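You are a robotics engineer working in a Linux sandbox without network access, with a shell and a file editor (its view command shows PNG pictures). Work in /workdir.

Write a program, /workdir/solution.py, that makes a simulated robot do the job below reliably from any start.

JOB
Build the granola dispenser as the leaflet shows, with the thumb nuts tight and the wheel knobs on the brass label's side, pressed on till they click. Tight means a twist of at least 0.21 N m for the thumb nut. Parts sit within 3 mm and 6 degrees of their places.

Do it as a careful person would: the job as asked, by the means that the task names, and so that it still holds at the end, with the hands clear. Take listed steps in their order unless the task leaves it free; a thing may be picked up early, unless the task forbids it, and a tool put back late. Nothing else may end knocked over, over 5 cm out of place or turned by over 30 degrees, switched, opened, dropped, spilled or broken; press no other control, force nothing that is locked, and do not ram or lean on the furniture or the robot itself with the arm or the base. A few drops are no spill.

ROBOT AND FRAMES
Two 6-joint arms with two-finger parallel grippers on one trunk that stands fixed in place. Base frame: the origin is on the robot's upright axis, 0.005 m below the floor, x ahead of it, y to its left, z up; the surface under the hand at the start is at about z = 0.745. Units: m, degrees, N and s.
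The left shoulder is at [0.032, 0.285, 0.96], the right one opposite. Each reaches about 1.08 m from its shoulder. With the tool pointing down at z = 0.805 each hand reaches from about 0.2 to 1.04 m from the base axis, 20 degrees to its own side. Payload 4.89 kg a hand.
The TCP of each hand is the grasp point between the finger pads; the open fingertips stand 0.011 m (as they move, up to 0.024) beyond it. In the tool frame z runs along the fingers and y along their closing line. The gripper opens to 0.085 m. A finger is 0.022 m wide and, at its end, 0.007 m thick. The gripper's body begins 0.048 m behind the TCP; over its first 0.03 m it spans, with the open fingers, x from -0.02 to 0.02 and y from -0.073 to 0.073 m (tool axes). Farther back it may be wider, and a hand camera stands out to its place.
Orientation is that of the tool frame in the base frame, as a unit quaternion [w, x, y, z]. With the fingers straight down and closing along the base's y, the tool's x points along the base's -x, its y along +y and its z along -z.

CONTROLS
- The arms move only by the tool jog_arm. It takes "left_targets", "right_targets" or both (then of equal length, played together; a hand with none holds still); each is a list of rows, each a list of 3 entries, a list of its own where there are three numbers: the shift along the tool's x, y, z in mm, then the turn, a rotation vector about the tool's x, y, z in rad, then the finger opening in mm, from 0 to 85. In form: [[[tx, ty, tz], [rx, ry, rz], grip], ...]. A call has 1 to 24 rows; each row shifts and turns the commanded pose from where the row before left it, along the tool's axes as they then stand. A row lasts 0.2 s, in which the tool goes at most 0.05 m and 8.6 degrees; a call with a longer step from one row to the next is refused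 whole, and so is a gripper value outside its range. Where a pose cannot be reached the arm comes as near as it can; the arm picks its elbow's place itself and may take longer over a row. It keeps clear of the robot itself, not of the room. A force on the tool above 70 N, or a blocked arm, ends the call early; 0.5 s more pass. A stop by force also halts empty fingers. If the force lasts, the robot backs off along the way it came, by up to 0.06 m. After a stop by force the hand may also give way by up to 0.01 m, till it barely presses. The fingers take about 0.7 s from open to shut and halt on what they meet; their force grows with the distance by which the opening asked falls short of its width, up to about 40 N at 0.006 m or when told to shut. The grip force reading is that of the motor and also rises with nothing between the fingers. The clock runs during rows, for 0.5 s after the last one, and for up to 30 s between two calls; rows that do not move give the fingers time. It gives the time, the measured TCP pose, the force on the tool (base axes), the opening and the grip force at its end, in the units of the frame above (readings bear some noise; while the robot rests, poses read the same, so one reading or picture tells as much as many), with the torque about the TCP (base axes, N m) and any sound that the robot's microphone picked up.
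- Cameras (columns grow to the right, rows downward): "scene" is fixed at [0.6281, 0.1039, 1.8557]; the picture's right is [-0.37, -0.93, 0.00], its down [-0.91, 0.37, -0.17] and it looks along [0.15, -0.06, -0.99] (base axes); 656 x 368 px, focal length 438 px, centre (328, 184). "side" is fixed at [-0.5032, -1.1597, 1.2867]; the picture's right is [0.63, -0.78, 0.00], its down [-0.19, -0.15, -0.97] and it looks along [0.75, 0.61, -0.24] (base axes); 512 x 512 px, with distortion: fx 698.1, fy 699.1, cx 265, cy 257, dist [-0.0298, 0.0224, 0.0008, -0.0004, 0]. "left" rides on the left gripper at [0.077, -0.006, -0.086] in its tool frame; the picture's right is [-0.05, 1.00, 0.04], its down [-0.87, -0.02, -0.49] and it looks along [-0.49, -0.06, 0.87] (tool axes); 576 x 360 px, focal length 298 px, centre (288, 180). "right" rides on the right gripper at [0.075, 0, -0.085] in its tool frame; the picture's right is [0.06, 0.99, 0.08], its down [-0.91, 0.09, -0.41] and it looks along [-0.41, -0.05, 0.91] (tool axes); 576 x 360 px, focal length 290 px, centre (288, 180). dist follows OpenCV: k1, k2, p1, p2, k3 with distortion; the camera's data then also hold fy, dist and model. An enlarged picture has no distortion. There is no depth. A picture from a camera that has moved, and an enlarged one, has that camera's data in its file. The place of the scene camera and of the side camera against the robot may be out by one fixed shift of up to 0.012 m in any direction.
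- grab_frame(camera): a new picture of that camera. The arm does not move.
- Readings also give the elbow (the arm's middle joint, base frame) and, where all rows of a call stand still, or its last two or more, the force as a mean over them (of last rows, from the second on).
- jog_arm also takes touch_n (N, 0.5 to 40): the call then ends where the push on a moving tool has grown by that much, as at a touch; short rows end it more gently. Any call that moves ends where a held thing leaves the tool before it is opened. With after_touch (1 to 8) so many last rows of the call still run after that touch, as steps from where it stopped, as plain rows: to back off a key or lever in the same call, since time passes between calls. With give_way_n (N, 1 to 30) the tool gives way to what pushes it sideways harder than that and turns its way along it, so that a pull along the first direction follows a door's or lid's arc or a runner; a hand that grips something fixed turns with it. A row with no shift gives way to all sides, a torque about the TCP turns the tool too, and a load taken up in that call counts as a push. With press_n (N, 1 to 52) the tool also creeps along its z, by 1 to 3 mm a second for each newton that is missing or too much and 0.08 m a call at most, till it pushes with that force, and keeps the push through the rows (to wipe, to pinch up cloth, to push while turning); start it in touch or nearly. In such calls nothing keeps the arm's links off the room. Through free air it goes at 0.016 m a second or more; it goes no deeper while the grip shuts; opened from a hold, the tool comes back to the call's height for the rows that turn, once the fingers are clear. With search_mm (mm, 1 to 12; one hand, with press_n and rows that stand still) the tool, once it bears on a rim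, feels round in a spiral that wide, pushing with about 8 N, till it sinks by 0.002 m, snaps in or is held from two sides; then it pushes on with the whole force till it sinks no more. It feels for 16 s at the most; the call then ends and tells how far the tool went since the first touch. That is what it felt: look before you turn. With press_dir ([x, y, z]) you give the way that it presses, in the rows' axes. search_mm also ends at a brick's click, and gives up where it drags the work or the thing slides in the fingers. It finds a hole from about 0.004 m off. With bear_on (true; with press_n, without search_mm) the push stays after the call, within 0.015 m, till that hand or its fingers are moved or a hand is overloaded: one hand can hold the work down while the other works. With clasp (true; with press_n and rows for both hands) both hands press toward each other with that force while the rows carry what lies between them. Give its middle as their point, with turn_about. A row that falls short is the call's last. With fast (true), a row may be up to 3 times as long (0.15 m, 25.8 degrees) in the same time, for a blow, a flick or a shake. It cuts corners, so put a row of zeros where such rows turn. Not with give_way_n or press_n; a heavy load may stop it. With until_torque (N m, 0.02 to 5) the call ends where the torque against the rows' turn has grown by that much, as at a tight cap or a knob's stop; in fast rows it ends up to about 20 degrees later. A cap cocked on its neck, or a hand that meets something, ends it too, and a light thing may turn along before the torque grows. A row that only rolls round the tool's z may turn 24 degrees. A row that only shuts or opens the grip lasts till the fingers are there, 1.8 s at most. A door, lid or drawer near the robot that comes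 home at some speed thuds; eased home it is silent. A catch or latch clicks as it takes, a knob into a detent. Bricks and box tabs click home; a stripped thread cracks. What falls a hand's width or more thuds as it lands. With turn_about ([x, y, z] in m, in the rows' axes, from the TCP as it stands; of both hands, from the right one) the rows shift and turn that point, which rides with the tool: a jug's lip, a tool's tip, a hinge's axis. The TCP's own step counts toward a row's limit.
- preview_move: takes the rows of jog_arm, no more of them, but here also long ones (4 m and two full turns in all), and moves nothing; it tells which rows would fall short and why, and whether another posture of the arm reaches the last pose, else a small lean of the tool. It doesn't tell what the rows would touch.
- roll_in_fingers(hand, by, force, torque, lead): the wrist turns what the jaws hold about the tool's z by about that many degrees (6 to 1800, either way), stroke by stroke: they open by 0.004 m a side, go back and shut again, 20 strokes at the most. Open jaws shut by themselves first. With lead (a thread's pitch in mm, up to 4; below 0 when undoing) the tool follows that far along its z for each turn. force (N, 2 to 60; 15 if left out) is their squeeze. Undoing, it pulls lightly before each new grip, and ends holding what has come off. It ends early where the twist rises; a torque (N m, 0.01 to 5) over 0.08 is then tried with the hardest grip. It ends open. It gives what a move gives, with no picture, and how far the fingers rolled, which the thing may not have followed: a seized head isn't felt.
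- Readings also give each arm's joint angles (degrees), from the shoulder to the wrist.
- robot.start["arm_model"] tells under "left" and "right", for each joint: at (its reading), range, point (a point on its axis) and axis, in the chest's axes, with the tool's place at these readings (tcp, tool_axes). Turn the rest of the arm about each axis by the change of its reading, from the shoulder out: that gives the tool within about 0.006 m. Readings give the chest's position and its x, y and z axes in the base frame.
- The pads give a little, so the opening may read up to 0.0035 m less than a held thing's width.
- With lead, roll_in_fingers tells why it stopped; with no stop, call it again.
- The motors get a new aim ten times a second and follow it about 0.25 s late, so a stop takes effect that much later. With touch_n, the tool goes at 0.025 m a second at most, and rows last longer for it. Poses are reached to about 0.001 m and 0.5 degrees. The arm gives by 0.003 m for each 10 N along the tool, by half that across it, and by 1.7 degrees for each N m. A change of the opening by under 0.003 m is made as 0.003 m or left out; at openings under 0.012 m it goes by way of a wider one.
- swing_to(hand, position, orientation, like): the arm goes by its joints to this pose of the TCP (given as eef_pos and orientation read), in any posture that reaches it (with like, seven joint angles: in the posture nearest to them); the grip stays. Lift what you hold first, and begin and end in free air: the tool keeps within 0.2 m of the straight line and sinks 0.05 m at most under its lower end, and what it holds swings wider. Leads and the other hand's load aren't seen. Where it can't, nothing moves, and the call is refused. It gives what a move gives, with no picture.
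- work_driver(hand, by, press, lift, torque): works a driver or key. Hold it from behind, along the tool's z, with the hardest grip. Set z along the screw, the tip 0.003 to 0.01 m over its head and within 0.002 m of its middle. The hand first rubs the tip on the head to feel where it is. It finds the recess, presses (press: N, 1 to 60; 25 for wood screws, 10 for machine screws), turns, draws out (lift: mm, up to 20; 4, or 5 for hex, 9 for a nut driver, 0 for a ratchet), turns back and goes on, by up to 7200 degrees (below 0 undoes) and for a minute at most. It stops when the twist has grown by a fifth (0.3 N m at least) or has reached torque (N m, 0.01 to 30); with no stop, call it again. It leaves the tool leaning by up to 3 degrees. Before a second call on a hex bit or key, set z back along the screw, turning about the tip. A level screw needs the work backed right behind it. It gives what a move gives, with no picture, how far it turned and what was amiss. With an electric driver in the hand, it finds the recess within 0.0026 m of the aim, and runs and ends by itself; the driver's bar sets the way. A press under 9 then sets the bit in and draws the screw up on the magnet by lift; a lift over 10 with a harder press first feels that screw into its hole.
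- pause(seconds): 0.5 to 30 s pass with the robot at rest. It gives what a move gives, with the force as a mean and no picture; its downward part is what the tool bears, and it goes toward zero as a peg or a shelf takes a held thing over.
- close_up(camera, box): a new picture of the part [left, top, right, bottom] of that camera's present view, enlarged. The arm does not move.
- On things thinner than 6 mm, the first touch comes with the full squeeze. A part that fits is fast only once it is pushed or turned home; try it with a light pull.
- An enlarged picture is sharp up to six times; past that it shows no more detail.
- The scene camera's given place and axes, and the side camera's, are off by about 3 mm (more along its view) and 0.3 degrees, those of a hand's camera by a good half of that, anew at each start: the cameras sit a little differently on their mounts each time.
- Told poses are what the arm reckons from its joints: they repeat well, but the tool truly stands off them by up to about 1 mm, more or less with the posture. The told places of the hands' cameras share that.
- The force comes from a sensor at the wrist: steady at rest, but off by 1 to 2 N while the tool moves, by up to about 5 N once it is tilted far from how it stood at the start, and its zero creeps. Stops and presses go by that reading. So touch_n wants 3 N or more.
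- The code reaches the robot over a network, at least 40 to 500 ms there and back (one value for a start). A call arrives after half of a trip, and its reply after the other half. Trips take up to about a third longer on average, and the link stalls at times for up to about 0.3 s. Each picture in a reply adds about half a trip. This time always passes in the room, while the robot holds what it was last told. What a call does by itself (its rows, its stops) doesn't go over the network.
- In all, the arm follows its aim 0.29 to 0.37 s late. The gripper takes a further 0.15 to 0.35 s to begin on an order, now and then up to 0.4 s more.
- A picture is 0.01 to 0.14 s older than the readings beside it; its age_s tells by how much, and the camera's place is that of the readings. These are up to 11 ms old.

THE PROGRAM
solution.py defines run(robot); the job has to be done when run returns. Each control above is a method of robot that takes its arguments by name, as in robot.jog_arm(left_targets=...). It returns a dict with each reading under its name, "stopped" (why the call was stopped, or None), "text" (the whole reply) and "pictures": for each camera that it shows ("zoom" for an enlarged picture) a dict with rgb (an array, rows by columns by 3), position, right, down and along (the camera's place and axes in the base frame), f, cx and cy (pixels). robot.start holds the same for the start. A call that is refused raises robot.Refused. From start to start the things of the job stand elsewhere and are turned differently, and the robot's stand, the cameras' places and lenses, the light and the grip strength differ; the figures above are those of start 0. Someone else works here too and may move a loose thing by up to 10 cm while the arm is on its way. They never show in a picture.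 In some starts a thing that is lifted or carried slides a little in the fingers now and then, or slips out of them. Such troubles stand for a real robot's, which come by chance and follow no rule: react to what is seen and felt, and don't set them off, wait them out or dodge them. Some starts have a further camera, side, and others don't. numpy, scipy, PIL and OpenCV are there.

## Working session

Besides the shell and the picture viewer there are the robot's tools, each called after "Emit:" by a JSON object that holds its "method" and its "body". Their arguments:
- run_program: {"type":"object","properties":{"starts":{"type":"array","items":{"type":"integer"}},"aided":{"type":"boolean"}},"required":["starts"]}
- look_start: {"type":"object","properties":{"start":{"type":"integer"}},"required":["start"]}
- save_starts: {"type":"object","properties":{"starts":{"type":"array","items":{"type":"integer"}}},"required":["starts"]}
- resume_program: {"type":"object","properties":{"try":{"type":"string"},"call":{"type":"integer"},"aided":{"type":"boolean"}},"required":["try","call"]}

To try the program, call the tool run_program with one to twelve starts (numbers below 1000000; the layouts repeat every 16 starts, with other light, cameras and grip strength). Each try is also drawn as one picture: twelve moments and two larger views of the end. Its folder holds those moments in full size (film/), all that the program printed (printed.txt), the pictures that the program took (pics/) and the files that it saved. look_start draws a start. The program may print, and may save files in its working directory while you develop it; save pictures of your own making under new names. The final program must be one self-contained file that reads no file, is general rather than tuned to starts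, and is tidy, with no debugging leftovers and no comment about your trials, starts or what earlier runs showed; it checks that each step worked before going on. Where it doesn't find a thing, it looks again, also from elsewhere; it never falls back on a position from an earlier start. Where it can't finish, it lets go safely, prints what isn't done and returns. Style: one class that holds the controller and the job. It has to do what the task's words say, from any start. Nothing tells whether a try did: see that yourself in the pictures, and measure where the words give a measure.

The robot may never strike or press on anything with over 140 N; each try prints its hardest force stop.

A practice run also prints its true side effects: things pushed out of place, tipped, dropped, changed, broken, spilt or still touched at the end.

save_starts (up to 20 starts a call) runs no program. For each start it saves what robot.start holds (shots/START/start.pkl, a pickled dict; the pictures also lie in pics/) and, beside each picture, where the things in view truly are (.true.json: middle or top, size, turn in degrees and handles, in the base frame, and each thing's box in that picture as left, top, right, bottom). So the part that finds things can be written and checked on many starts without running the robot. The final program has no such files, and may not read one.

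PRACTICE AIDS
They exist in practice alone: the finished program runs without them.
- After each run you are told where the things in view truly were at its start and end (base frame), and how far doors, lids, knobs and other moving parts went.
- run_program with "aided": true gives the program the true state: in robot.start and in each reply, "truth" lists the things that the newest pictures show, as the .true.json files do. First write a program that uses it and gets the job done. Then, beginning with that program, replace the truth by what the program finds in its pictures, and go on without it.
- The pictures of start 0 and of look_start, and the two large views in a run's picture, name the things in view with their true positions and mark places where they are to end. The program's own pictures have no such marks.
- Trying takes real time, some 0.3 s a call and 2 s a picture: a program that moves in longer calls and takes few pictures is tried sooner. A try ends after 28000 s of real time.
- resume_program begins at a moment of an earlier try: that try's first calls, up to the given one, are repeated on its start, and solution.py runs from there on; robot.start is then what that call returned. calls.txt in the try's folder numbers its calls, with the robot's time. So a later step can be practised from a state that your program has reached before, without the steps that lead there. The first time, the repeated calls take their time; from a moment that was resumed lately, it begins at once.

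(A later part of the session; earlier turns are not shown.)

```bash
cd /workdir && cat src/25_survey.py
```

```text
    # ------------------------------------------------------------------------ surveying the table

    def mosaic(self, camera):
        """A camera's whole view, put together from enlarged pictures where it shows the work area."""
        times = 2 if camera in HANDS else 4
        picture = self.call("grab_frame", camera=camera)["pictures"][camera]
        whole = self.view(camera, picture)
        (width, height), tile = whole.size, whole.size // times
        image = cv2.resize(np.asarray(picture["rgb"], np.float32), None, fx=times, fy=times)
        area = np.mgrid[0.45:1.2:0.02, -0.85:0.85:0.02, self.table:self.table:1j].reshape(3, -1).T
        wanted = (self.pixels(whole, carry(inv(whole.pose), area)) // tile).tolist()
        for column, row in itertools.product(range(times), repeat=2):
            if [column, row] in wanted:
                frame = [int(value) for value in (*tile * (column, row), *tile * (column + 1, row + 1))]
                zoom = self.call("close_up", camera=camera, box=frame)["pictures"]["zoom"]
                image[row * height:(row + 1) * height, column * width:(column + 1) * width] = zoom["rgb"]
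        return self.view(camera, dict(picture, rgb=image, **{key: picture[key] * times for key in ("f", "cx", "cy")}))

    @staticmethod
    def flatten(view, frame, size, step):
        """The view as it falls on a frame's x-y plane, with columns along x and rows along y; NaN where it ends."""
        lens = np.array([[view.f, 0, view.centre[0]], [0, view.f, view.centre[1]], [0, 0, 1]])
        plane = (inv(view.pose) @ frame)[:3, [0, 1, 3]] * [step, step, 1]
        return cv2.warpPerspective(view.image, lens @ plane, (round(size[0] / step), round(size[1] / step)),
                                   flags=cv2.WARP_INVERSE_MAP | cv2.INTER_LINEAR, borderValue=(np.nan,) * 3)

    def level_maps(self, view, height):
        """The edge maps of the work area, in hundredths, for edges at some height over the table."""
        if height not in view.levels:
            flat = self.flatten(view, AREA @ shift(z=self.table + height), AREA_SIZE, CELL / 2)
            view.levels[height] = np.rint(100 * self.edge_maps(flat)[:, ::2, ::2]).astype(np.int8)
        return view.levels[height]

    def candidates(self, view, kind, rest):
        """Scores and poses at which the upper edges of a part, resting in some way, suit a view best."""
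        shape, above = DRAWINGS[kind], 100 * rest[2, :3]
        overhead = 0.3 * MM * np.array([(1, 1, 3), (1, -1, 3), (-1, 1, 3), (-1, -1, 3)]) @ rest[:3, :3]
        upper = np.array(self.edges[kind])[:, ~inside(shape, self.edges[kind][0] + overhead[:, None]).any(0)]
        points, along = map(np.concatenate, zip(upper, flanks(shape, above, 1.6 * MM)))
        shown = ~hides(shape, points, above) & (np.abs(along @ rest[2, :3]) < 0.9)
        chosen = np.flatnonzero(shown)[np.linspace(0, shown.sum() - 1, 90).astype(int)]
        points, along = carry(self.sized(rest), points[chosen]), along[chosen] @ rest[:3, :3].T
        levels, lengthwise = np.round(points[:, 2] / (5 * MM)) * 5 * MM, np.abs(along[:, 0]) > np.abs(along[:, 1])
        rows, columns = self.level_maps(view, levels[0]).shape[1:]
        best, turns = np.zeros((rows, columns), np.float32), np.zeros((rows, columns))
        step = np.degrees(3 * MM / np.abs(points[:, :2]).max())
        for angle in np.arange(0, self.period(kind, rest), step):
            offsets = np.round(carry(turn("z", angle), points)[:, :2] / CELL).astype(int)
            directions = np.round((heading(along.T) + angle) / 22.5).astype(int) % 8
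            sums = np.zeros((2, rows + 200, columns + 200), np.int16)
            for (x, y), level, direction, group in zip(100 - offsets, levels, directions, lengthwise):
                sums[int(group), y:y + rows, x:x + columns] += self.level_maps(view, level)[direction]
            score = np.minimum(*sums[:, 100:-100, 100:-100] / np.float32(100 * np.bincount(lengthwise))[:, None, None])
            turns[score > best], best = angle, np.maximum(best, score)
        for _ in range(8):
            _, score, _, (column, row) = cv2.minMaxLoc(best)
            cv2.circle(best, (column, row), int(0.02 / CELL), 0, -1)
            yield score, AREA @ shift(column * CELL, row * CELL, self.table) @ turn("z", turns[row, column]) @ rest

    def coloured(self, view, kind, pose):
        """How nearly, from 0 to 1, the view shows a part's colour at a pose."""
        half, *ranges = COLOURS[kind]
        points = np.array([(a, b, 1) for a, b in itertools.product((-1, 0, 1), repeat=2) if a or b]) * half * MM
        red, green, blue = np.median(self.sample(view.image, self.project(view, self.sized(pose), points)), 0)
        total = red + green + blue
        values = np.array([(red - blue) / (total + 30), (green - red) / (total + 30), total / 3])
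        return np.exp(-(((values - np.clip(values, *zip(*ranges))) / (0.07, 0.07, 40)) ** 2).sum())

    def spot(self, view, kind):
        """The likeliest pose in a view for a part that stands clear of the known things, and how likely it is."""
        found = [(None, 0.0)]
        for score, rough in self.candidates(view, kind, next(self.rests(kind))):
            thing = SimpleNamespace(kind=kind, pose=rough)
            clear = self.leeway(thing, rough) > -2 * MM and self.unclaimed(thing, rough)
            for flip in FLIPS.get(kind, [0]) if clear else ():
                pose, share = self.refine([view], kind, rough @ turn("z", flip), (3, 3, 2, 0.05, 0.05, 3),
                                          self.screens(thing), shift(*rough[:3, 3]), (4, 3, 2, 1.5))
                found.append((pose, score * share * self.coloured(view, kind, pose)))
                pose[2, 3] = rough[2, 3]
        return best_of(found)

    def unexplained(self, view):
        """A view without what is unchanged since the survey, and without the known things or their edges."""
        known = np.zeros(view.image.shape[:2], np.uint8)
        for thing in self.standing():
            to_camera = inv(view.pose) @ self.sized(thing.pose)
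            if thing.kind in ("base", "bridge", "dish"):
                points = self.outline(view, thing.kind, self.sized(thing.pose))[0]
                known[tuple(self.pixels(view, carry(to_camera, points)).astype(int).T[::-1])] = 1
            else:
                where = self.pixels(view, carry(to_camera, self.corners[thing.kind]))
                cv2.fillConvexPoly(known, cv2.convexHull(where.astype(np.int32)), 1)
        blank = cv2.distanceTransform(1 - known, cv2.DIST_L2, 3) < 0.003 * view.f / (view.pose[2, 3] - self.table)
        if view.camera == "scene":
            change = (np.abs(view.image - self.backdrop) / (view.image + self.backdrop + 40)).max(2)
            blank |= cv2.dilate(cv2.blur(change, (15, 15)), np.ones((41, 41))) < 0.06
        image = np.where(blank[..., None], np.float32("nan"), view.image)
        return SimpleNamespace(**vars(view) | dict(image=image, levels={}))

    def likeliest(self, view, kind, found, count):
        """Of scored poses, the few best that lie apart; the part's colour speaks for a pose."""
        chosen = []
        for merit, pose in sorted(((score * max(0.4, self.coloured(view, kind, pose)), pose) for score, pose in found),
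                                  key=lambda one: -one[0]):
            apart = all(np.linalg.norm(self.middle(kind, pose) - self.middle(kind, one)) > 0.035 for one in chosen)
            if merit > SPOTTED / 2 and apart:
                note('suspect', round(merit, 2), self.middle(kind, pose))
                chosen.append(pose)
        return chosen[:count]

    def suspects(self, view, thing):
        """The likeliest poses in a view for a part that fell over, or onto something near where it was lost."""
        kind, rest_of_view, others = thing.kind, self.unexplained(view), self.standing()
        lying = [one for rest in self.rests(kind) for one in self.candidates(rest_of_view, kind, rest)]
        for pose in self.likeliest(view, kind, lying, 3):
            middle = self.middle(kind, pose)
            lifts = np.outer(np.arange(0.15, 0, -0.003), unit(view.pose[:3, 3] - middle))
            balls = np.c_[middle + lifts, np.full(len(lifts), 0.8 * (middle[2] - self.table))]
            borne = (lift for lift, ball in zip(lifts, balls) if self.room_around(ball[None], others) < 0)
            lift = next(borne, np.zeros(3))
            if lift[2] > 0.02:
                yield pose
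            yield shift(*lift) @ pose
        bodies = [carry(self.sized(one.pose), self.corners[one.kind]) for one in others if one.kind in GRIPS]
        tops = {round(body[:, 2].max() - self.table, 2) for body in bodies
                if cdist(body[:, :2], [thing.pose[:2, 3]]).min() < 0.1}
        perched = [(score, pose) for top, rest in itertools.product(tops, self.rests(kind))
                   for score, pose in self.candidates(view, kind, shift(z=top) @ rest)
                   if abs(self.leeway(thing, pose)) < 0.008 and self.unclaimed(thing, pose)
                   and self.in_sight(view.pose, thing, self.middle(kind, pose)[None])]
        yield from self.likeliest(view, kind, perched, 2)

    def unclaimed(self, thing, pose):
        """Whether no other known thing stands where a thing would be at a pose."""
        return all(np.linalg.norm(self.middle(one.kind, one.pose) - self.middle(thing.kind, pose)) > 0.022
                   for one in self.standing(thing) if one.kind == thing.kind or one.kind not in ("base", "dish"))

    def find(self, view, thing):
        """Looks for a lost thing in a view: on the dispenser if it was there, and else anywhere on the table."""
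        if thing.kind == "leaflet":
            far_side = shift(1.05, 0.25, self.table)
            thing.pose, share = self.locate(view, "leaflet", far_side, 0.55, 35, height=3, coarse=6)
            thing.lost = share < 0.25
            return
        if thing.side is not None and thing.pose is not None:
            reach, swing, coarse = (0.14, 45, 2.5) if thing.kind == "base" else (0.005, 3, 1.5)
            pose, share = self.locate(view, thing.kind, thing.pose, reach, swing, self.screens(thing), coarse=coarse)
            thing.lost = share < 0.6
            if thing.kind == "base" and not thing.lost:
                self.follow(pose @ inv(thing.pose))
        if not thing.lost:
            return
        pose, merit = self.spot(view, thing.kind)
        note('spot', thing.kind, round(merit, 2))
        if thing.pose is not None and thing.kind != "base":
            for pose in itertools.chain([pose] * int(merit > SPOTTED), self.suspects(view, thing)):
                suspect = SimpleNamespace(kind=thing.kind, pose=pose)
                if self.examine(suspect):
                    thing.pose, thing.side, thing.lost = suspect.pose, None, False
                    return
        elif merit > SPOTTED:
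            if thing.pose is None:
                thing.pose, thing.side = pose, 0 if thing.kind == "base" else None
            else:
                self.follow(pose @ turn("z", 180 * (pose[:3, 0] @ thing.pose[:3, 0] < 0)) @ inv(thing.pose))
            thing.lost = False

    def overviews(self):
        """Views of the table: from the scene camera, and then from the hands' cameras at several places."""
        for hand in HANDS:
            self.park(hand)
        yield self.mosaic("scene")
        for (x, y, lean), hand in itertools.product(OVERVIEWS, HANDS):
            pose = self.viewpoint(hand, np.array([x, y * SIDE[hand], self.table]), 0, lean, 0.5)
            self.park(self.other(hand))
            if self.free(hand, pose):
                self.travel(hand, pose)
                yield self.mosaic(hand)

    def find_lost(self):
        """Looks for all lost things, from as many places as that takes."""
        for view in self.overviews() if any(thing.lost for thing in self.things) else ():
            for thing in self.things:
                if thing.lost:
                    self.find(view, thing)
            if not any(thing.lost for thing in self.things):
                return
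        for thing in self.things:
            if thing.lost:
                raise RuntimeError(f"a {thing.kind} is nowhere to be seen")

    def survey(self):
        """Finds all things, their size and the table's height."""
        for hand in HANDS:
            calibrated = self.calibrate(hand)
            self.park(hand)
            if not calibrated:
                self.calibrate(hand)
        view, merits = self.mosaic("scene"), {}
        self.things, self.backdrop = [], view.image
        for self.scale in (0.935, 0.957, 0.98, 1.0):
            merits[self.scale] = self.spot(view, "bridge")[1]
        self.scale = max(merits, key=merits.get)
        self.things = [SimpleNamespace(kind=kind, pose=None, side=None, lost=True, in_hand=None, hold=None)
                       for kind in ("leaflet", *COLOURS) for _ in range(1 if kind in SINGLE else 2)]
        for thing in self.things:
            self.find(view, thing)
        self.find_lost()
        bridge = self.loose("bridge")[0]
        self.measure(bridge)
        seen, share = self.locate(view, "bridge", bridge.pose, 0.025, 2, height=10, coarse=2)
        if share > 0.6:
            self.lens_error["scene"] = inv(view.told) @ shift(*(bridge.pose - seen)[:3, 3]) @ view.pose
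        note('scene error', pp(self.lens_error["scene"]), self.scale, self.table)
        for thing in self.things:
            thing.pose, thing.lost = (thing.pose, False) if thing is bridge else (None, True)
        self.find_lost()
        outlines = [carry(self.sized(one.pose), self.corners[one.kind]) for one in self.things if one.kind != "leaflet"]
        self.bounds = ConvexHull(np.concatenate(outlines)[:, :2]).equations
        return True

    def label_contrast(self, face):
        """How much brighter the middle of one of the base's long sides is than the rest; None if it can't be seen."""
        base = self.part("base")
        strip = np.array([(x, -70.2, z) for x in range(-70, 71, 2) for z in (5, 7, 9)]) * MM
        points = carry(self.sized(base.pose @ face), strip)
        for lean, aside, hand in itertools.product((45, 35, 25), (0, 25, -25, 50, -50), sorted(HANDS, key=self.parked)):
            pose = self.viewpoint(hand, points.mean(0), heading((base.pose @ face)[:3, 1]) + aside, lean, 0.28)
            if self.in_sight(pose @ self.mount[hand], base, points) and self.free(hand, pose, 0.03, alone=True):
                self.park(self.other(hand))
                self.travel(hand, pose)
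                self.confirm(hand, base, 0.012, 3)
                points = carry(self.sized(base.pose @ face), strip)
                view = self.snap(hand, points)
                red = self.sample(view.image, self.pixels(view, carry(inv(view.pose), points)))[:, 0]
                along = np.abs(strip[:, 0]) / MM
                return np.median(red[along < 38]) / np.median(red[along > 44])
        return None

    def read_label(self):
        """Turns the base's frame so that the brass label lies on its -y side."""
        base = self.part("base")
        near, far = sorted((np.eye(4), turn("z", 180)), key=lambda face: -(base.pose @ face)[0, 1])
        here = self.label_contrast(near)
        there = self.label_contrast(far) if here is None or here < 1.5 else 1.0
        note('label', here, there)
        if here is None and there is None:
            front = SimpleNamespace(kind="base", pose=base.pose @ near @ self.at(y=-100))
            hider = min(self.movable(), key=lambda thing: gap(thing.pose, front.pose)[0])
            self.move_over(self.detours(hider, reserved=[front]))
            raise RuntimeError("the brass label can't be seen")
        base.pose = base.pose @ (near if (here or 1.3) > (there or 1.3) else far)
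        return True
```

```bash
cd /workdir && cat src/30_plan.py
```

```text
    # ------------------------------------------------------------------------------- planning

    def holds(self, kind):
        """The ways to hold a part, each with the tool's pose in the part's frame."""
        for way, flip, tilt in itertools.product(GRIPS[kind], (0, 180), TILTS):
            if flip and not any((*way.middle[:2], way.pitch % 180)):
                continue
            width, pose = way.width * self.scale * MM, turn("y", tilt) @ DOWN
            pad = carry(pose @ shift(z=fingertip(width)), PAD)
            pose[2, 3] = -way.depth * self.scale * MM - pad[:, 2].min()
            pose[0, 3] = -pad[np.abs(pad[:, 2] + pose[2, 3]) < 2 * MM, 0].mean()
            contact = self.at(*way.middle) @ turn("z", way.spin) @ turn("y", way.pitch) @ turn("z", flip)
            yield SimpleNamespace(pose=contact @ turn("z", way.roll) @ pose, middle=contact[:3, 3], axis=contact[:3, 1],
                                  tilt=tilt, cost=way.cost, width=width, opening=min(width + SLACK, WIDE_OPEN))

    @staticmethod
    def twists(kind, seated):
        """The turns that leave a part as good as it was."""
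        if kind == "wheel":
            return [turn("y", angle) for angle in (range(-60, 61, 10) if seated else [0])]
        return [turn("z", angle) for angle in range(0, 360, 15 if kind in ROUND else 180)]

    def effort(self, hand, pose, opening, things, via=()):
        """What it costs to come in to a pose along the tool's axis, and to pass others; infinite if it can't."""
        way = []
        for stop in (pose, pose @ shift(z=-0.035), pose @ shift(z=-APPROACH), *via):
            way.append(arm_joints(hand, stop))
            if way[-1] is None or abs(way[-1][5]) > 160:
                return np.inf
        least = 0.1
        for joints in way:
            least = min(least, self.room(hand, joints, opening, things, alone=True))
            if least < 1.0 * MM:
                return np.inf
        elbow = min(joints[2] for joints in way)
        return (max(0, 6 - least / MM) * 0.6 + max(0, 30 - elbow) * 0.12 + abs(way[0][5]) / 300
                + (angle_between(pose[:3, 2], -UP) / 45) ** 2)

    def grasp(self, hand, hold, thing, pose, others, seated=False):
        """The best way for a hand to have a thing at a pose with a given hold, among other things."""
        best = SimpleNamespace(hand=hand, hold=hold, pose=pose, twist=None, cost=np.inf)
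        if seated and (hold.cost >= MAKESHIFT or thing.kind == "nut" and hold.tilt):
            return best
        for twist in self.twists(thing.kind, seated):
            things = others + [SimpleNamespace(kind=thing.kind, pose=pose @ twist)]
            via = [pose @ self.at(z=SEATS[thing.kind][2]) @ shift(z=STANDOFF) @ twist @ hold.pose] if seated else []
            cost = hold.cost / 2 + self.effort(hand, pose @ twist @ hold.pose, hold.opening, things, via)
            if cost < best.cost:
                best.twist, best.cost = twist, cost
        best.cost += 0.4 * self.parked(hand)
        return best

    def grasps(self, thing, pose, others, seated=False):
        """One grasp for each hand and hold, always in the same order."""
        for hold, hand in itertools.product(self.holds(thing.kind), HANDS):
            yield self.grasp(hand, hold, thing, pose, others, seated)

    def reachable(self, thing, others, cost=6.0):
        return any(grasp.cost < cost for grasp in self.grasps(thing, thing.pose, others))

    @staticmethod
    def cheapest(grasps, count=3):
        return sorted((grasp for grasp in grasps if grasp.cost < np.inf), key=lambda grasp: grasp.cost)[:count]

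    def inland(self, points):
        """How far points lie inside the stretch of the table that the parts were laid out on."""
        return -(points[..., :2] @ self.bounds[:, :2].T + self.bounds[:, 2]).max(-1)

    def spots(self, thing, rest, period, reserved=()):
        """Free poses to set a thing down at, turned within a period, at the roomiest and nearest places."""
        others = self.standing(thing) + list(reserved)
        points = np.mgrid[0.5:1:0.02, -0.7:0.7:0.02, self.table:self.table:1j].reshape(3, -1).T
        points = points[self.inland(points) > 0.035]
        room = np.min([distance_to(BODIES[one.kind], carry(inv(self.sized(one.pose)), points + height * UP))
                       for one in others for height in (0.005, 0.07)], axis=0)
        merit = np.minimum(room, 0.11) - 0.1 * np.linalg.norm(points[:, :2] - [0.62, 0], axis=1)
        chosen = []
        for point in points[np.argsort(-merit)]:
            if len(chosen) < 8 and all(np.linalg.norm(point - other) > 0.08 for other in chosen):
                chosen.append(point)
        poses = [shift(*point) @ turn("z", angle) @ rest for point in chosen for angle in range(0, period, 20)]
        return [pose for pose in poses if self.leeway(thing, pose, others) > 0.012]

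    def leeway(self, thing, pose, others=None):
        """How far a thing would be, at a pose, from some other things or from all of them."""
        corners = carry(self.sized(pose), self.corners[thing.kind])
        others = self.standing(thing) if others is None else others
        return self.room_around(np.c_[corners, np.zeros(len(corners))], others)

    def detours(self, thing, ends=None, reserved=()):
        """Plans that move a thing to where it can be taken for one of the given grasps, or else from straight above."""
        others, rest = self.standing(thing), next(self.rests(thing.kind))
        takes = self.cheapest(self.grasps(thing, thing.pose, others))
        if ends is None:
            ends = [SimpleNamespace(hand=hand, hold=next(self.holds(thing.kind)), cost=0) for hand in HANDS]
        for spot in self.spots(thing, rest, self.period(thing.kind, rest), reserved) if takes and ends else ():
            onward = min(self.grasp(end.hand, end.hold, thing, spot, others).cost + 2 * end.cost for end in ends)
            for take in takes if onward < np.inf else ():
                leave = self.grasp(take.hand, take.hold, thing, spot, others)
                yield SimpleNamespace(thing=thing, take=take, leave=leave, cost=take.cost + leave.cost + onward + 2)

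    @staticmethod
    def toppled(thing):
        return angle_between(thing.pose[:3, 2], UP) > 32

    def rightings(self, thing):
        """Plans that turn a toppled thing over: upright, or else first onto its side."""
        others = self.standing(thing)
        takes = self.cheapest(self.grasps(thing, thing.pose, others), 24)

        def onward(spot):
            slant = shift(*self.middle(thing.kind, spot)) @ turn("z", heading(spot[:3, 2])) @ turn("y", 45) @ DOWN
            return min(10, *(self.effort(hand, slant @ shift(z=-0.02) @ turn("z", flip), 0.05, others)
                             for hand in HANDS for flip in (0, 180)))

        leans = [0] + [sign * lean for lean in LEANS.get(thing.kind, ()) for sign in (-1, 1)]
        for take, lean in itertools.product(takes, leans):
            rest = shift(z=0.004) @ self.lying(thing.kind, nudge([0, 0, 0, *np.radians(lean) * take.hold.axis]))
            if angle_between((rest @ take.hold.pose)[:3, 2], -UP) >= 61:
                continue
            for spot in self.spots(thing, rest, 360)[:36]:
                cost = take.cost + self.effort(take.hand, spot @ take.hold.pose, take.hold.opening, others)
                if cost < np.inf:
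                    yield SimpleNamespace(thing=thing, take=take, leave=SimpleNamespace(pose=spot, twist=np.eye(4)),
                                          cost=cost + (abs(lean) / 7 + onward(spot) if lean else 0))

    def clearings(self, things, seat=None):
        """Plans that move away another thing, which bars the way to one of the things or to their seat."""
        for other in self.movable(*things):
            if any(self.reachable(thing, self.standing(thing, other), np.inf) for thing in things) and (
                    seat is None or self.cheapest(self.grasps(things[0], seat, self.standing(other), seated=True))):
                yield from (plan for plan in self.detours(other) if gap(plan.leave.pose, other.pose)[0] > 0.1)

    def plan(self, things, seat):
        """Chooses a thing and the grasps to take and to leave it.

        That is one of the given things, to its seat or to a better pose on the table, or a thing that bars the way.
        """
        toppled = list(filter(self.toppled, things))
        if toppled:
            things, plans = toppled, [plan for thing in toppled for plan in self.rightings(thing)]
        else:
            ends = list(self.grasps(things[0], seat, self.standing(), seated=True))
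            plans = [SimpleNamespace(thing=thing, take=take, leave=leave, cost=take.cost + 2 * leave.cost)
                     for thing in things
                     for take, leave in zip(self.grasps(thing, thing.pose, self.standing(thing)), ends)]
            if min(plan.cost for plan in plans) > 7:
                plans += [plan for thing in things for plan in self.detours(thing, self.cheapest(ends))]
        if not self.cheapest(plans):
            plans = self.clearings(things, seat)
        for plan in self.cheapest(plans):
            note('plan cost', round(plan.cost, 2), plan.take.hand, 'tilt', plan.take.hold.tilt, 'w', round(plan.take.hold.width, 3), plan.thing.kind, 'direct', plan.leave.pose is seat)
            return plan
        for thing in things:
            thing.lost = True
        raise RuntimeError(f"no arm can bring a {things[0].kind} to its place")

    def strain(self, pose):
        """How far out of easy reach the work on the nuts, knobs and hoppers lies when the base stands at a pose.

        A label that faces away from the robot counts too, as the knobs can't be pushed on from straight behind.
        """
        places = np.array([(side * x, y, 0) for x, y in ((POST, 0), (BAY, -185), (BAY, 0)) for side in (-1, 1)]) * MM
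        reaches = cdist(carry(self.sized(pose), places)[:, :2], [SHOULDER[hand][:2] for hand in HANDS]).min(1)
        reaches[-2:] += 0.03  # the arms reach less far at the hoppers' height
        return max(0.0, reaches.max() - EASY_REACH) + max(0.0, 35 - abs(heading(-pose[:3, 1]))) / 500

    def plan_draw(self, others):
        """The grasp on the bridge and the shortest slide past other things that best bring the dispenser in reach."""
        base, bridge = self.part("base"), self.part("bridge")
        takes = self.cheapest(self.grasps(bridge, bridge.pose, self.standing(bridge)), 8)
        centre = shift(*base.pose[:3, 3])
        moves = [(np.linalg.norm(way) + abs(angle) / 500, shift(*way) @ about(centre, turn("z", angle)))
                 for way in self.grid(np.eye(3)[:2], 0.3, 0.015) for angle in range(-90, 91, 10)]
        for _, move in sorted(moves, key=lambda one: one[0] + 6 * self.strain(one[1] @ base.pose)):
            way = self.line(base.pose, move @ base.pose, 0.02)[::-1]
            if all(self.inland(carry(self.sized(pose), self.corners["base"])).min() > -0.02
                   and self.leeway(base, pose, others) > 0.01 for pose in way):
                for take in takes:
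                    goal, *via = (pose @ inv(base.pose) @ bridge.pose @ take.twist @ take.hold.pose for pose in way)
                    if self.effort(take.hand, goal, take.hold.opening, others, via) < np.inf:
                        return SimpleNamespace(take=take, move=move, way=way, strain=self.strain(way[0]))
        return SimpleNamespace(take=None, way=[], strain=self.strain(base.pose))
```

```bash
cd /workdir && cat src/40_job.py
```

```text
    # ------------------------------------------------------------------------------- handling

    def part(self, kind, side=0):
        """The part of that kind that sits on one side (-1 or 1) of the dispenser, or None."""
        return next((thing for thing in self.things if thing.kind == kind and thing.side in (0, side)), None)

    def loose(self, kind=None):
        return [thing for thing in self.things if kind in (None, thing.kind) and thing.side is None]

    def movable(self, *but):
        """The parts that lie about on the table."""
        return [thing for thing in self.standing(*but) if thing.side is None and thing.kind in GRIPS]

    def follow(self, move):
        """Notes that the dispenser has moved, with all that is on it."""
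        for thing in self.things:
            if thing.side is not None:
                thing.pose = move @ thing.pose

    def height(self, kind, mounted):
        return self.table + self.scale * MM * (SEATS[kind][1] if mounted and kind in SEATS else RESTING[kind])

    def seat(self, kind, side):
        """The pose that a part is to end in, from the present pose of the part that bears it, or else of the base."""
        bearer = self.part(SEATS[kind][0], side) or self.part("base")
        pose = bearer.pose @ shift(z=self.height(kind, True) - self.height(bearer.kind, True))
        if pose[:3, 1] @ self.part("base").pose[:3, 1] < 0:
            pose = pose @ turn("z", 180)
        pose = pose @ self.at({"bridge": 0, "nut": POST}.get(kind, BAY) * (side - bearer.side))
        return pose @ AXLE @ self.at(z=31) if kind == "knob" else pose

    def screens(self, thing):
        """What may hide a thing from a camera: the things near it and those in the hands."""
        near = [(one.kind, one.pose) for one in self.standing(thing) if gap(one.pose, thing.pose)[0] < 0.3]
        near += [(one.kind, self.tool(hand) @ one.in_hand) for hand, one in self.held.items()
                 if one is not None and one is not thing]
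        return [((BODIES if kind == "hopper" else DRAWINGS)[kind], self.sized(pose)) for kind, pose in near]

    def look_at(self, hand, thing, reach, swing, flips=(0,)):
        """Corrects a thing's pose by the hand's camera. Tells whether it is there."""
        view = self.snap(hand, self.around(thing.kind, thing.pose, reach + 0.004))
        below = self.height(thing.kind, thing.side is not None) - thing.pose[2, 3]
        expected = shift(z=below * (abs(below) < 3 * MM and thing.pose[2, 2] > 0.999)) @ thing.pose
        screens = self.screens(thing)
        pose, share = best_of(self.locate(view, thing.kind, expected @ turn("z", flip), reach, swing, screens)
                              for flip in flips)
        note('look', thing.kind, 'moved', pp(inv(thing.pose) @ pose))
        if share > SEEN:
            thing.pose = pose
        return share > SEEN

    def confirm(self, hand, thing, reach, swing):
        """Corrects a thing's pose, or gives it up as lost. A part that bears others tells where the dispenser is."""
        before = thing.pose
        if not self.look_at(hand, thing, reach, swing, FLIPS.get(thing.kind, [0]) if thing.side is None else [0]):
            thing.lost = True
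            self.part("base").lost = thing.side is not None
            raise RuntimeError(f"the {thing.kind} isn't where it was")
        if gap(thing.pose, before)[1] > 90:
            raise RuntimeError(f"the {thing.kind} lies the other way round")
        if thing.side is not None and thing.kind in [seat[0] for seat in SEATS.values()]:
            seen = thing.pose
            self.follow(self.level(seen, 0) @ inv(self.level(before, 0)))
            thing.pose = seen

    def look_in_hand(self, hand):
        """Measures how the held part sits in the fingers: it may have slid outward."""
        thing = self.held[hand]
        view = self.snap(hand, self.around(thing.kind, self.tool(hand) @ thing.in_hand, 0.012))
        pose = view.tool @ thing.in_hand
        frame = view.tool @ shift(*carry(thing.in_hand, thing.hold.middle))
        slides = self.grid(frame[:3, [0, 2]].T, 0.013, MM)
        rough = self.search([view], thing.kind, [pose], slides[slides @ frame[:3, 2] > -1.5 * MM])
        spread = (3, 0.4, 3, 0.7, 0.7, 0.7)
        kept = self.refine([view], thing.kind, pose, spread, frame=frame, reaches=(1.0, 0.8, 0.5))
        slid = self.refine([view], thing.kind, rough, spread, frame=frame)
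        pose, share = slid if slid[1] > kept[1] + 0.1 else kept
        note('in hand change', pp(inv(frame) @ pose @ inv(thing.in_hand) @ inv(view.tool) @ frame))
        if share < SEEN:
            raise RuntimeError(f"the {thing.kind} doesn't sit well in the fingers")
        thing.in_hand = inv(view.tool) @ pose

    def back_off(self, hand):
        self.slide(hand, self.aim[hand] @ shift(z=-APPROACH), 0.012, still=1)

    def pick(self, thing, grasp):
        """Shuts the fingers on a thing."""
        hand, hold = grasp.hand, grasp.hold
        thing.pose = thing.pose @ grasp.twist
        self.park(self.other(hand))
        self.opening[hand] = hold.opening
        self.travel(hand, thing.pose @ hold.pose @ shift(z=-APPROACH))
        self.confirm(hand, thing, 0.012, 8)
        goal = thing.pose @ hold.pose
        self.slide(hand, goal @ shift(z=-0.045))
        if not self.slide(hand, goal, 0.005, still=1, touch_n=5)["stopped"] and self.look_at(hand, thing, 0.004, 3):
            if gap(self.tool(hand), thing.pose @ hold.pose)[0] > 1.5 * MM:
                self.slide(hand, thing.pose @ hold.pose, 0.003, touch_n=5)
            self.set_fingers(hand, 0)
            note('width', self.width(hand), hold.width)
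            if max(hold.width - 3.5 * MM, 0.7 * MM) < self.width(hand) < hold.width + 2.5 * MM:
                thing.in_hand, thing.hold, self.held[hand] = inv(hold.pose), hold, thing
                return
            self.set_fingers(hand, hold.opening)
        thing.lost = True
        self.slide(hand, goal @ shift(z=-APPROACH), 0.012)
        raise RuntimeError(f"the fingers missed the {thing.kind}")

    def vantage(self, hand, near, thing):
        """A pose close to a given one from which the hand's camera sees much of a thing, past what the hand holds."""
        lens, load = self.lenses[hand], self.held[hand]
        mounted = [(BODIES[one.kind], self.sized(one.pose)) for one in self.standing(thing) if one.side is not None]
        best, best_merit = near, -1.0
        for way, bearing, up in [(0, 0, 0)] + list(itertools.product((0.04, 0.08, 0.12), range(0, 360, 45), (0, 0.04))):
            pose = shift(*turn("z", heading(near[:3, 1]) + bearing)[:2, 0] * way, up) @ near
            screens = mounted + [(finger_screen(self.width(hand)), pose)]
            if load is not None:
                screens.append((BODIES[load.kind], pose @ self.sized(load.in_hand)))
            view = SimpleNamespace(pose=pose @ self.mount[hand], f=lens["f"], centre=np.array([lens["cx"], lens["cy"]]),
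                                   size=np.array(lens["rgb"].shape[1::-1]), screens=screens)
            merit = len(self.outline(view, thing.kind, self.sized(thing.pose))[0]) * (1 - 2.5 * (way + up))
            if merit > best_merit and self.free(hand, pose, 0.012):
                best, best_merit = pose, merit
        return best

    def bring(self, grasp, side):
        """Brings the held part to the mouth of its seat. Gives the seat."""
        hand, thing = grasp.hand, self.held[grasp.hand]
        bearer, depth = self.part(SEATS[thing.kind][0], side), SEATS[thing.kind][2] * self.scale * MM

        def before_seat(way):
            return self.seat(thing.kind, side) @ shift(z=depth + way) @ grasp.twist @ inv(thing.in_hand)

        self.travel(hand, self.vantage(hand, before_seat(STANDOFF), bearer))
        self.confirm(hand, bearer, 0.008, 3)
        self.look_in_hand(hand)
        self.travel(hand, before_seat(STANDOFF))
        self.settle(hand, before_seat(0.004), carry(self.sized(thing.in_hand), self.corners[thing.kind]), 0.7 * MM)
        return self.seat(thing.kind, side)

    def short(self, hand, seat):
        """How far the held part still is from being home."""
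        return (inv(seat) @ self.tool(hand) @ self.held[hand].in_hand)[2, 3]

    def advance(self, hand, seat, way, **options):
        return self.slide(hand, shift(*-way * seat[:3, 2]) @ self.aim[hand], 0.0025 if way > 0 else 0.006, **options)

    def hook(self, hand, seat):
        """Starts a close fit by one corner: dips that corner, draws it snug, and levels the part about it.

        It takes a corner toward which the arm can lean without stretching, and an outer one for choice.
        """
        kind, ways = self.held[hand].kind, []
        length, width, outward = MOUTHS[kind]
        stages = ((1.6, 3, 4.5), (1.6, -2.8, 4.5), (-1.6, -2.8, 4.5), (-1.6, -3.5, 0), (0, -4, 0))
        for x, y in itertools.product((1, -1), repeat=2):
            corner = seat @ self.at(x * length / 2, y * width / 2, SEATS[kind][2])
            rest, out = inv(corner @ shift(z=0.004)) @ self.aim[hand], outward * MM * np.array([x, y])
            stops = [corner @ nudge([*aside * out, height * MM, -y * dip / width, x * dip / length, 0]) @ rest
                     for aside, height, dip in stages]
            joints, outer = arm_joints(hand, stops[0]), x * (inv(self.part("base").pose) @ seat)[0, 3] > 0
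            ways.append((stops, 0 if joints is None else min(joints[2], 32) + 3 * outer))
        stops, _ = best_of(ways)
        self.slide(hand, stops[0], still=1)
        self.jog(hand, [pose for a, b in zip(stops, stops[1:]) for pose in self.line(a, b, 0.002, 2) + [b]], touch_n=8)

    def insert(self, hand, seat):
        """Eases the held part into its seat, feeling round for the opening if it sticks. Tells whether it is home."""
        home = min(0.4 * SEATS[self.held[hand].kind][2], 2.5) * MM
        way = (-self.tool(hand)[:3, :3].T @ seat[:3, 2]).tolist()
        note('at mouth', pp(inv(seat) @ self.tool(hand) @ self.held[hand].in_hand))
        if self.held[hand].kind in MOUTHS:
            self.hook(hand, seat)
            note('after hook', pp(inv(seat) @ self.tool(hand) @ self.held[hand].in_hand))
        self.advance(hand, seat, self.short(hand, seat) + 0.005, touch_n=6)
        note('after descent', pp(inv(seat) @ self.tool(hand) @ self.held[hand].in_hand))
        if self.short(hand, seat) > home:
            self.jog(hand, [], still=5 + int(self.short(hand, seat) / 0.003), press_n=7, press_dir=way)
            note('after press', pp(inv(seat) @ self.tool(hand) @ self.held[hand].in_hand))
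        if self.short(hand, seat) > home:
            self.jog(hand, [], still=3, press_n=8, press_dir=way, search_mm=3)
            note('after search', pp(inv(seat) @ self.tool(hand) @ self.held[hand].in_hand))
        return -4 * MM < self.short(hand, seat) < home

    def work_down(self, hand, seat):
        """Lowers the held bridge over its studs. Tells whether it is home.

        Where it sticks, the hand yields to what pushes it sideways and moves it to and fro under a light push.
        """
        way, unloaded = -self.tool(hand)[:3, :3].T @ seat[:3, 2], self.wrench(hand)
        note('at mouth', pp(inv(seat) @ self.tool(hand) @ self.held[hand].in_hand))
        self.advance(hand, seat, self.short(hand, seat) + 0.005, touch_n=4)
        note('after descent', pp(inv(seat) @ self.tool(hand) @ self.held[hand].in_hand))
        for reach, bearing in itertools.product((2, 3, 4), (90, 0, 45, 135)):
            if self.short(hand, seat) < 2 * MM:
                break
            push = self.wrench(hand) - unloaded
            eased = shift(*0.3 * MM * push[:2]) @ self.aim[hand] @ nudge([0, 0, 0, *-0.03 * push[5] * way])
            swing = np.outer(np.sin(np.linspace(0, 2 * np.pi, 21)), (seat @ turn("z", bearing))[:3, 0] * reach * MM)
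            self.jog(hand, [shift(*aside) @ eased for aside in swing], still=2, press_n=5, press_dir=way.tolist())
            note('after wiggle', pp(inv(seat) @ self.tool(hand) @ self.held[hand].in_hand))
        return abs(self.short(hand, seat)) < 3 * MM

    def thread(self, hand, seat, entered, push=0):
        """Feels for the pin that the held part goes over, with light touches. Tells whether it has gone over it.

        A push (N) after each touch takes the part past the pin's chamfer.
        """
        before = self.aim[hand]
        for aside, bearing in [(0, 0)] + [(1.3, bearing) for bearing in (90, 270, 30, 210, 150, 330)]:
            self.settle(hand, shift(*(seat @ turn("z", bearing))[:3, 0] * aside * MM) @ before)
            touched = self.advance(hand, seat, self.short(hand, seat) + 0.006, touch_n=4)["stopped"]
            if touched and push:
                self.jog(hand, [], still=6, press_n=push)
            note('thread', aside, bearing, pp(inv(seat) @ self.tool(hand) @ self.held[hand].in_hand))
            if self.short(hand, seat) < entered:
                self.advance(hand, seat, -0.001)
                return bool(touched)
            self.advance(hand, seat, -0.005)
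        return False

    def slip_on(self, hand, seat):
        """Pushes the held knob over its axle as far as it goes lightly. Tells whether it is on."""
        return self.thread(hand, seat, 3.5 * MM)

    def screw_on(self, hand, seat):
        """Turns the held nut down its stud till it is tight. Tells whether it is; one that jams is taken off."""
        if not self.thread(hand, seat, 10.5 * MM, push=5):
            return False
        rolled = 0
        while rolled < RUN_DOWN[1]:
            reply = self.roll(hand, 1800, lead=PITCH, torque=TORQUE)
            rolled += abs(reply["fingers rolled"])
            note('rolled', self.short(hand, seat), int(rolled))
            if "torque asked" in reply["text"] and rolled > RUN_DOWN[0]:
                return True
            if reply["stopped"]:
                break
        for _ in range(4):
            if self.roll(hand, -1800, lead=-PITCH, torque=2 * TORQUE)["stopped"]:
                break
        self.set_fingers(hand, 0)
        return False

    def roll(self, hand, degrees, **options):
        reply = self.call("roll_in_fingers", hand=hand, by=degrees, **options)
        self.aim[hand], self.opening[hand] = self.tool(hand), self.width(hand)
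        return reply

    def release(self, hand, pose):
        """Leaves the held part at the pose that it rests in."""
        thing, self.held[hand] = self.held[hand], None
        thing.pose = pose
        self.set_fingers(hand, thing.hold.opening)
        self.back_off(hand)

    def set_down(self, hand, pose):
        """Sets the held part on the table."""
        self.travel(hand, shift(z=STANDOFF) @ pose @ inv(self.held[hand].in_hand))
        self.advance(hand, np.eye(4), 0.04, touch_n=4)
        self.release(hand, pose)

    def put_in(self, grasp, side):
        """Puts the held part into its seat, and sees that it stays there."""
        hand, thing = grasp.hand, self.held[grasp.hand]
        join = {"bridge": self.work_down, "nut": self.screw_on, "knob": self.slip_on}.get(thing.kind, self.insert)
        for _ in range(2):
            seat = self.bring(grasp, side)
            if join(hand, seat):
                break
            self.advance(hand, seat, self.short(hand, seat) - SEATS[thing.kind][2] * MM - STANDOFF)
        else:
            raise RuntimeError(f"the {thing.kind} doesn't go in")
        thing.side = side
        self.release(hand, seat @ grasp.twist)
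        if thing.kind != "knob":  # a knob is proved by its click
            self.confirm(hand, thing, 0.006, 3)
        note('result', pp(inv(seat) @ thing.pose))

    # -------------------------------------------------------------------------------- the job
    # Each step tells whether it is finished; it is begun anew till it is.

    def move_over(self, plans):
        """Moves a thing on the table by the best of some plans. Tells whether there was one."""
        for plan in self.cheapest(plans, 1):
            note('move over', plan.thing.kind, round(plan.cost, 2), plan.take.hand, 'tilt', plan.take.hold.tilt)
            turned_over = self.toppled(plan.thing)
            self.pick(plan.thing, plan.take)
            self.set_down(plan.take.hand, plan.leave.pose @ plan.leave.twist)
            plan.thing.lost = turned_over and not self.examine(plan.thing)
            return True
        return False

    def fetch_from_behind(self, kind):
        """Fetches forward the parts that those of a kind would bar the way to, once they are in their places."""
        coming = [SimpleNamespace(kind=kind, pose=self.seat(kind, side)) for side in (-1, 1)]
        fixed = self.standing(*self.movable())
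        for thing in self.movable() * 2:  # the second round takes those that the first has cleared the way to
            others = self.standing(thing)
            barred = not self.reachable(thing, others + coming) and (
                self.reachable(thing, others) or not self.reachable(thing, fixed + coming))
            if barred and not self.move_over(self.detours(thing)):
                self.move_over(self.clearings([thing]))
        return True

    def add(self, kind, side):
        """Adds a part to the dispenser, or first makes a move on the table that helps toward that."""
        if self.part(kind, side) is None:
            seat = self.seat(kind, side)
            plan = self.plan(self.loose(kind), seat)
            if plan.leave.pose is seat:
                self.pick(plan.thing, plan.take)
                self.put_in(plan.leave, side)
            else:
                self.move_over([plan])
        return self.part(kind, side) is not None

    def make_way(self):
        """Moves aside the parts that keep the dispenser from being drawn within reach."""
        if self.strain(self.part("base").pose) < BEARABLE or self.plan_draw(self.loose()).strain < BEARABLE:
            return True
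        way = [SimpleNamespace(kind="base", pose=pose) for pose in self.plan_draw(self.loose("leaflet")).way]
        barring = (thing for thing in self.movable() if self.leeway(thing, thing.pose, way) < 0.012)
        return not any(self.move_over(self.detours(thing, reserved=way)) for thing in barring)

    def draw_near(self):
        """Slides the dispenser by its bridge plate to where both nuts and both knobs can be reached."""
        base, bridge = self.part("base"), self.part("bridge")
        plan = self.plan_draw(self.loose()) if self.strain(base.pose) > BEARABLE else None
        if plan is None or plan.strain > self.strain(base.pose) - MM:
            return True
        take, hand = plan.take, plan.take.hand
        goal = plan.move @ bridge.pose @ take.twist @ take.hold.pose
        note('draw', pp(inv(base.pose) @ plan.move @ base.pose), self.strain(base.pose), plan.strain, take.hold.tilt)
        self.pick(bridge, take)
        before, self.held[hand] = self.tool(hand), None
        goal[2, 3] = before[2, 3]
        self.jog(hand, self.line(self.aim[hand], goal, 0.005, 2), still=1, touch_n=25)
        self.follow(self.level(self.tool(hand) @ inv(before) @ base.pose, base.pose[2, 3]) @ inv(base.pose))
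        self.set_fingers(hand, take.hold.opening)
        self.back_off(hand)
        self.confirm(hand, base, 0.008, 3)
        return self.strain(base.pose) < plan.strain + BEARABLE

    @staticmethod
    def level(pose, height):
        """A pose set upright, at a height."""
        return shift(*pose[:2, 3], height) @ turn("z", heading(pose[:3, 1]) - 90)

    def squeeze(self, side):
        """Presses a knob on between the fingers of one hand: one on its face, the other on the axle's far end."""
        knob = self.part("knob", side)
        things = self.standing(knob, self.part("wheel", side))

        def astride(stance, aside=0.0, back=0.0):
            return self.seat("wheel", side) @ self.at(y=aside - 13.5) @ stance @ shift(z=-0.006 - back)

        def cost(hand, stance):
            return self.parked(hand) + self.effort(hand, astride(stance), WIDE_OPEN, things)

        stances = [turn("y", tilt) @ DOWN @ turn("z", flip) for tilt in TILTS for flip in (0, 180)]
        hand, stance = min(itertools.product(HANDS, stances), key=lambda choice: cost(*choice))
        self.park(self.other(hand))
        self.opening[hand] = WIDE_OPEN
        self.travel(hand, astride(stance, -4, APPROACH))
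        self.confirm(hand, self.part("chute", side), 0.008, 3)
        self.settle(hand, astride(stance, -4, 0.045))
        # The open fingers barely span both, so they pass the knob's rim first and then feel their way past the axle.
        blocked = self.slide(hand, astride(stance, -4, 0.012), 0.004, touch_n=4)["stopped"]
        for aside in () if blocked else (0, 1, -1, 2):
            self.slide(hand, astride(stance, aside, 0.012), 0.002)
            self.settle(hand, astride(stance, aside, 0.012))
            if not self.slide(hand, astride(stance, aside), 0.003, touch_n=4)["stopped"]:
                self.opening[hand] = 0.055
                self.jog(hand, [], still=5)
                note('squeeze', self.width(hand), 0.081 * self.scale, self.clicks, aside)
                if self.width(hand) < 0.075 * self.scale:
                    knob.side, knob.lost = None, True
                self.jog(hand, [astride(stance, -1.1)], still=1)  # leaves the wheel in the middle of the chute
                self.set_fingers(hand, WIDE_OPEN)
                break
        self.slide(hand, self.aim[hand] @ shift(z=-0.012), 0.004)
        self.slide(hand, astride(stance, -2, 0.016), 0.002)
        self.back_off(hand)

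    def fit_knob(self, kind, side):
        """Adds a knob and squeezes it till it clicks."""
        if self.part(kind, side) is None:
            self.clicks = 0
        if self.add(kind, side) and not self.clicks:
            self.squeeze(side)
        return self.clicks > 0 and self.part(kind, side) is not None

    def empty_hands(self):
        """Puts what a hand still holds back where it was taken, or else at a free place."""
        for hand, thing in self.held.items():
            if thing is not None:
                poses = [thing.pose] + self.spots(thing, next(self.rests(thing.kind)), 360)
                self.set_down(hand, next((pose for pose in poses if self.effort(
                    hand, pose @ inv(thing.in_hand), thing.hold.opening, self.standing()) < np.inf), thing.pose))
                thing.lost = True

    def attempt(self, step, *arguments):
        """Does a step, and tells whether it is done.

        After a mishap it empties the hands, looks for what is lost and begins anew, unless the same keeps happening.
        """
        troubles = []
        for _ in range(14):
            try:
                self.empty_hands()
                self.find_lost()
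                if step(*arguments):
                    return True
            except self.mishaps as trouble:
                troubles.append(str(trouble))
                if troubles.count(str(trouble)) > 3:
                    break
                print(f"Trying again: {trouble}.")
        return False

    def clear_off(self):
        """Lets go of everything and takes both arms away from the work."""
        for step in (self.empty_hands, lambda: self.park("left"), lambda: self.park("right")):
            try:
                step()
            except self.mishaps as trouble:
                print(f"Not clear of the work: {trouble}.")

    def steps(self):
        """The leaflet's steps in their order, each with its name, method and arguments."""
        far = 1 if self.part("base").pose[0, 0] > 0 else -1

        def pair(kind, method=self.add):
            return [(f"first {kind}", method, kind, far), (f"second {kind}", method, kind, -far)]

        def ready(kind):
            return f"making ready for the {kind}", self.fetch_from_behind, kind

        return [*pair("dish"),
                ready("bridge"), ("bridge", self.add, "bridge", 0),
                ("making way for the base", self.make_way), ("drawing the base near", self.draw_near),
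                *pair("nut"),
                ready("chute"), *pair("chute"),
                *pair("wheel"),
                *pair("knob", self.fit_knob),
                ready("hopper"), *pair("hopper"),
                *pair("lid")]

    def build(self):
        left = [("the whole job, as the parts or the label weren't found",)]
        if self.attempt(self.survey) and self.attempt(self.read_label):
            left = self.steps()
            while left and self.attempt(*left[0][1:]):
                del left[0]
        self.clear_off()
        print("Not done: " + ", ".join(step[0] for step in left) + "." if left else "The dispenser is built.")
```

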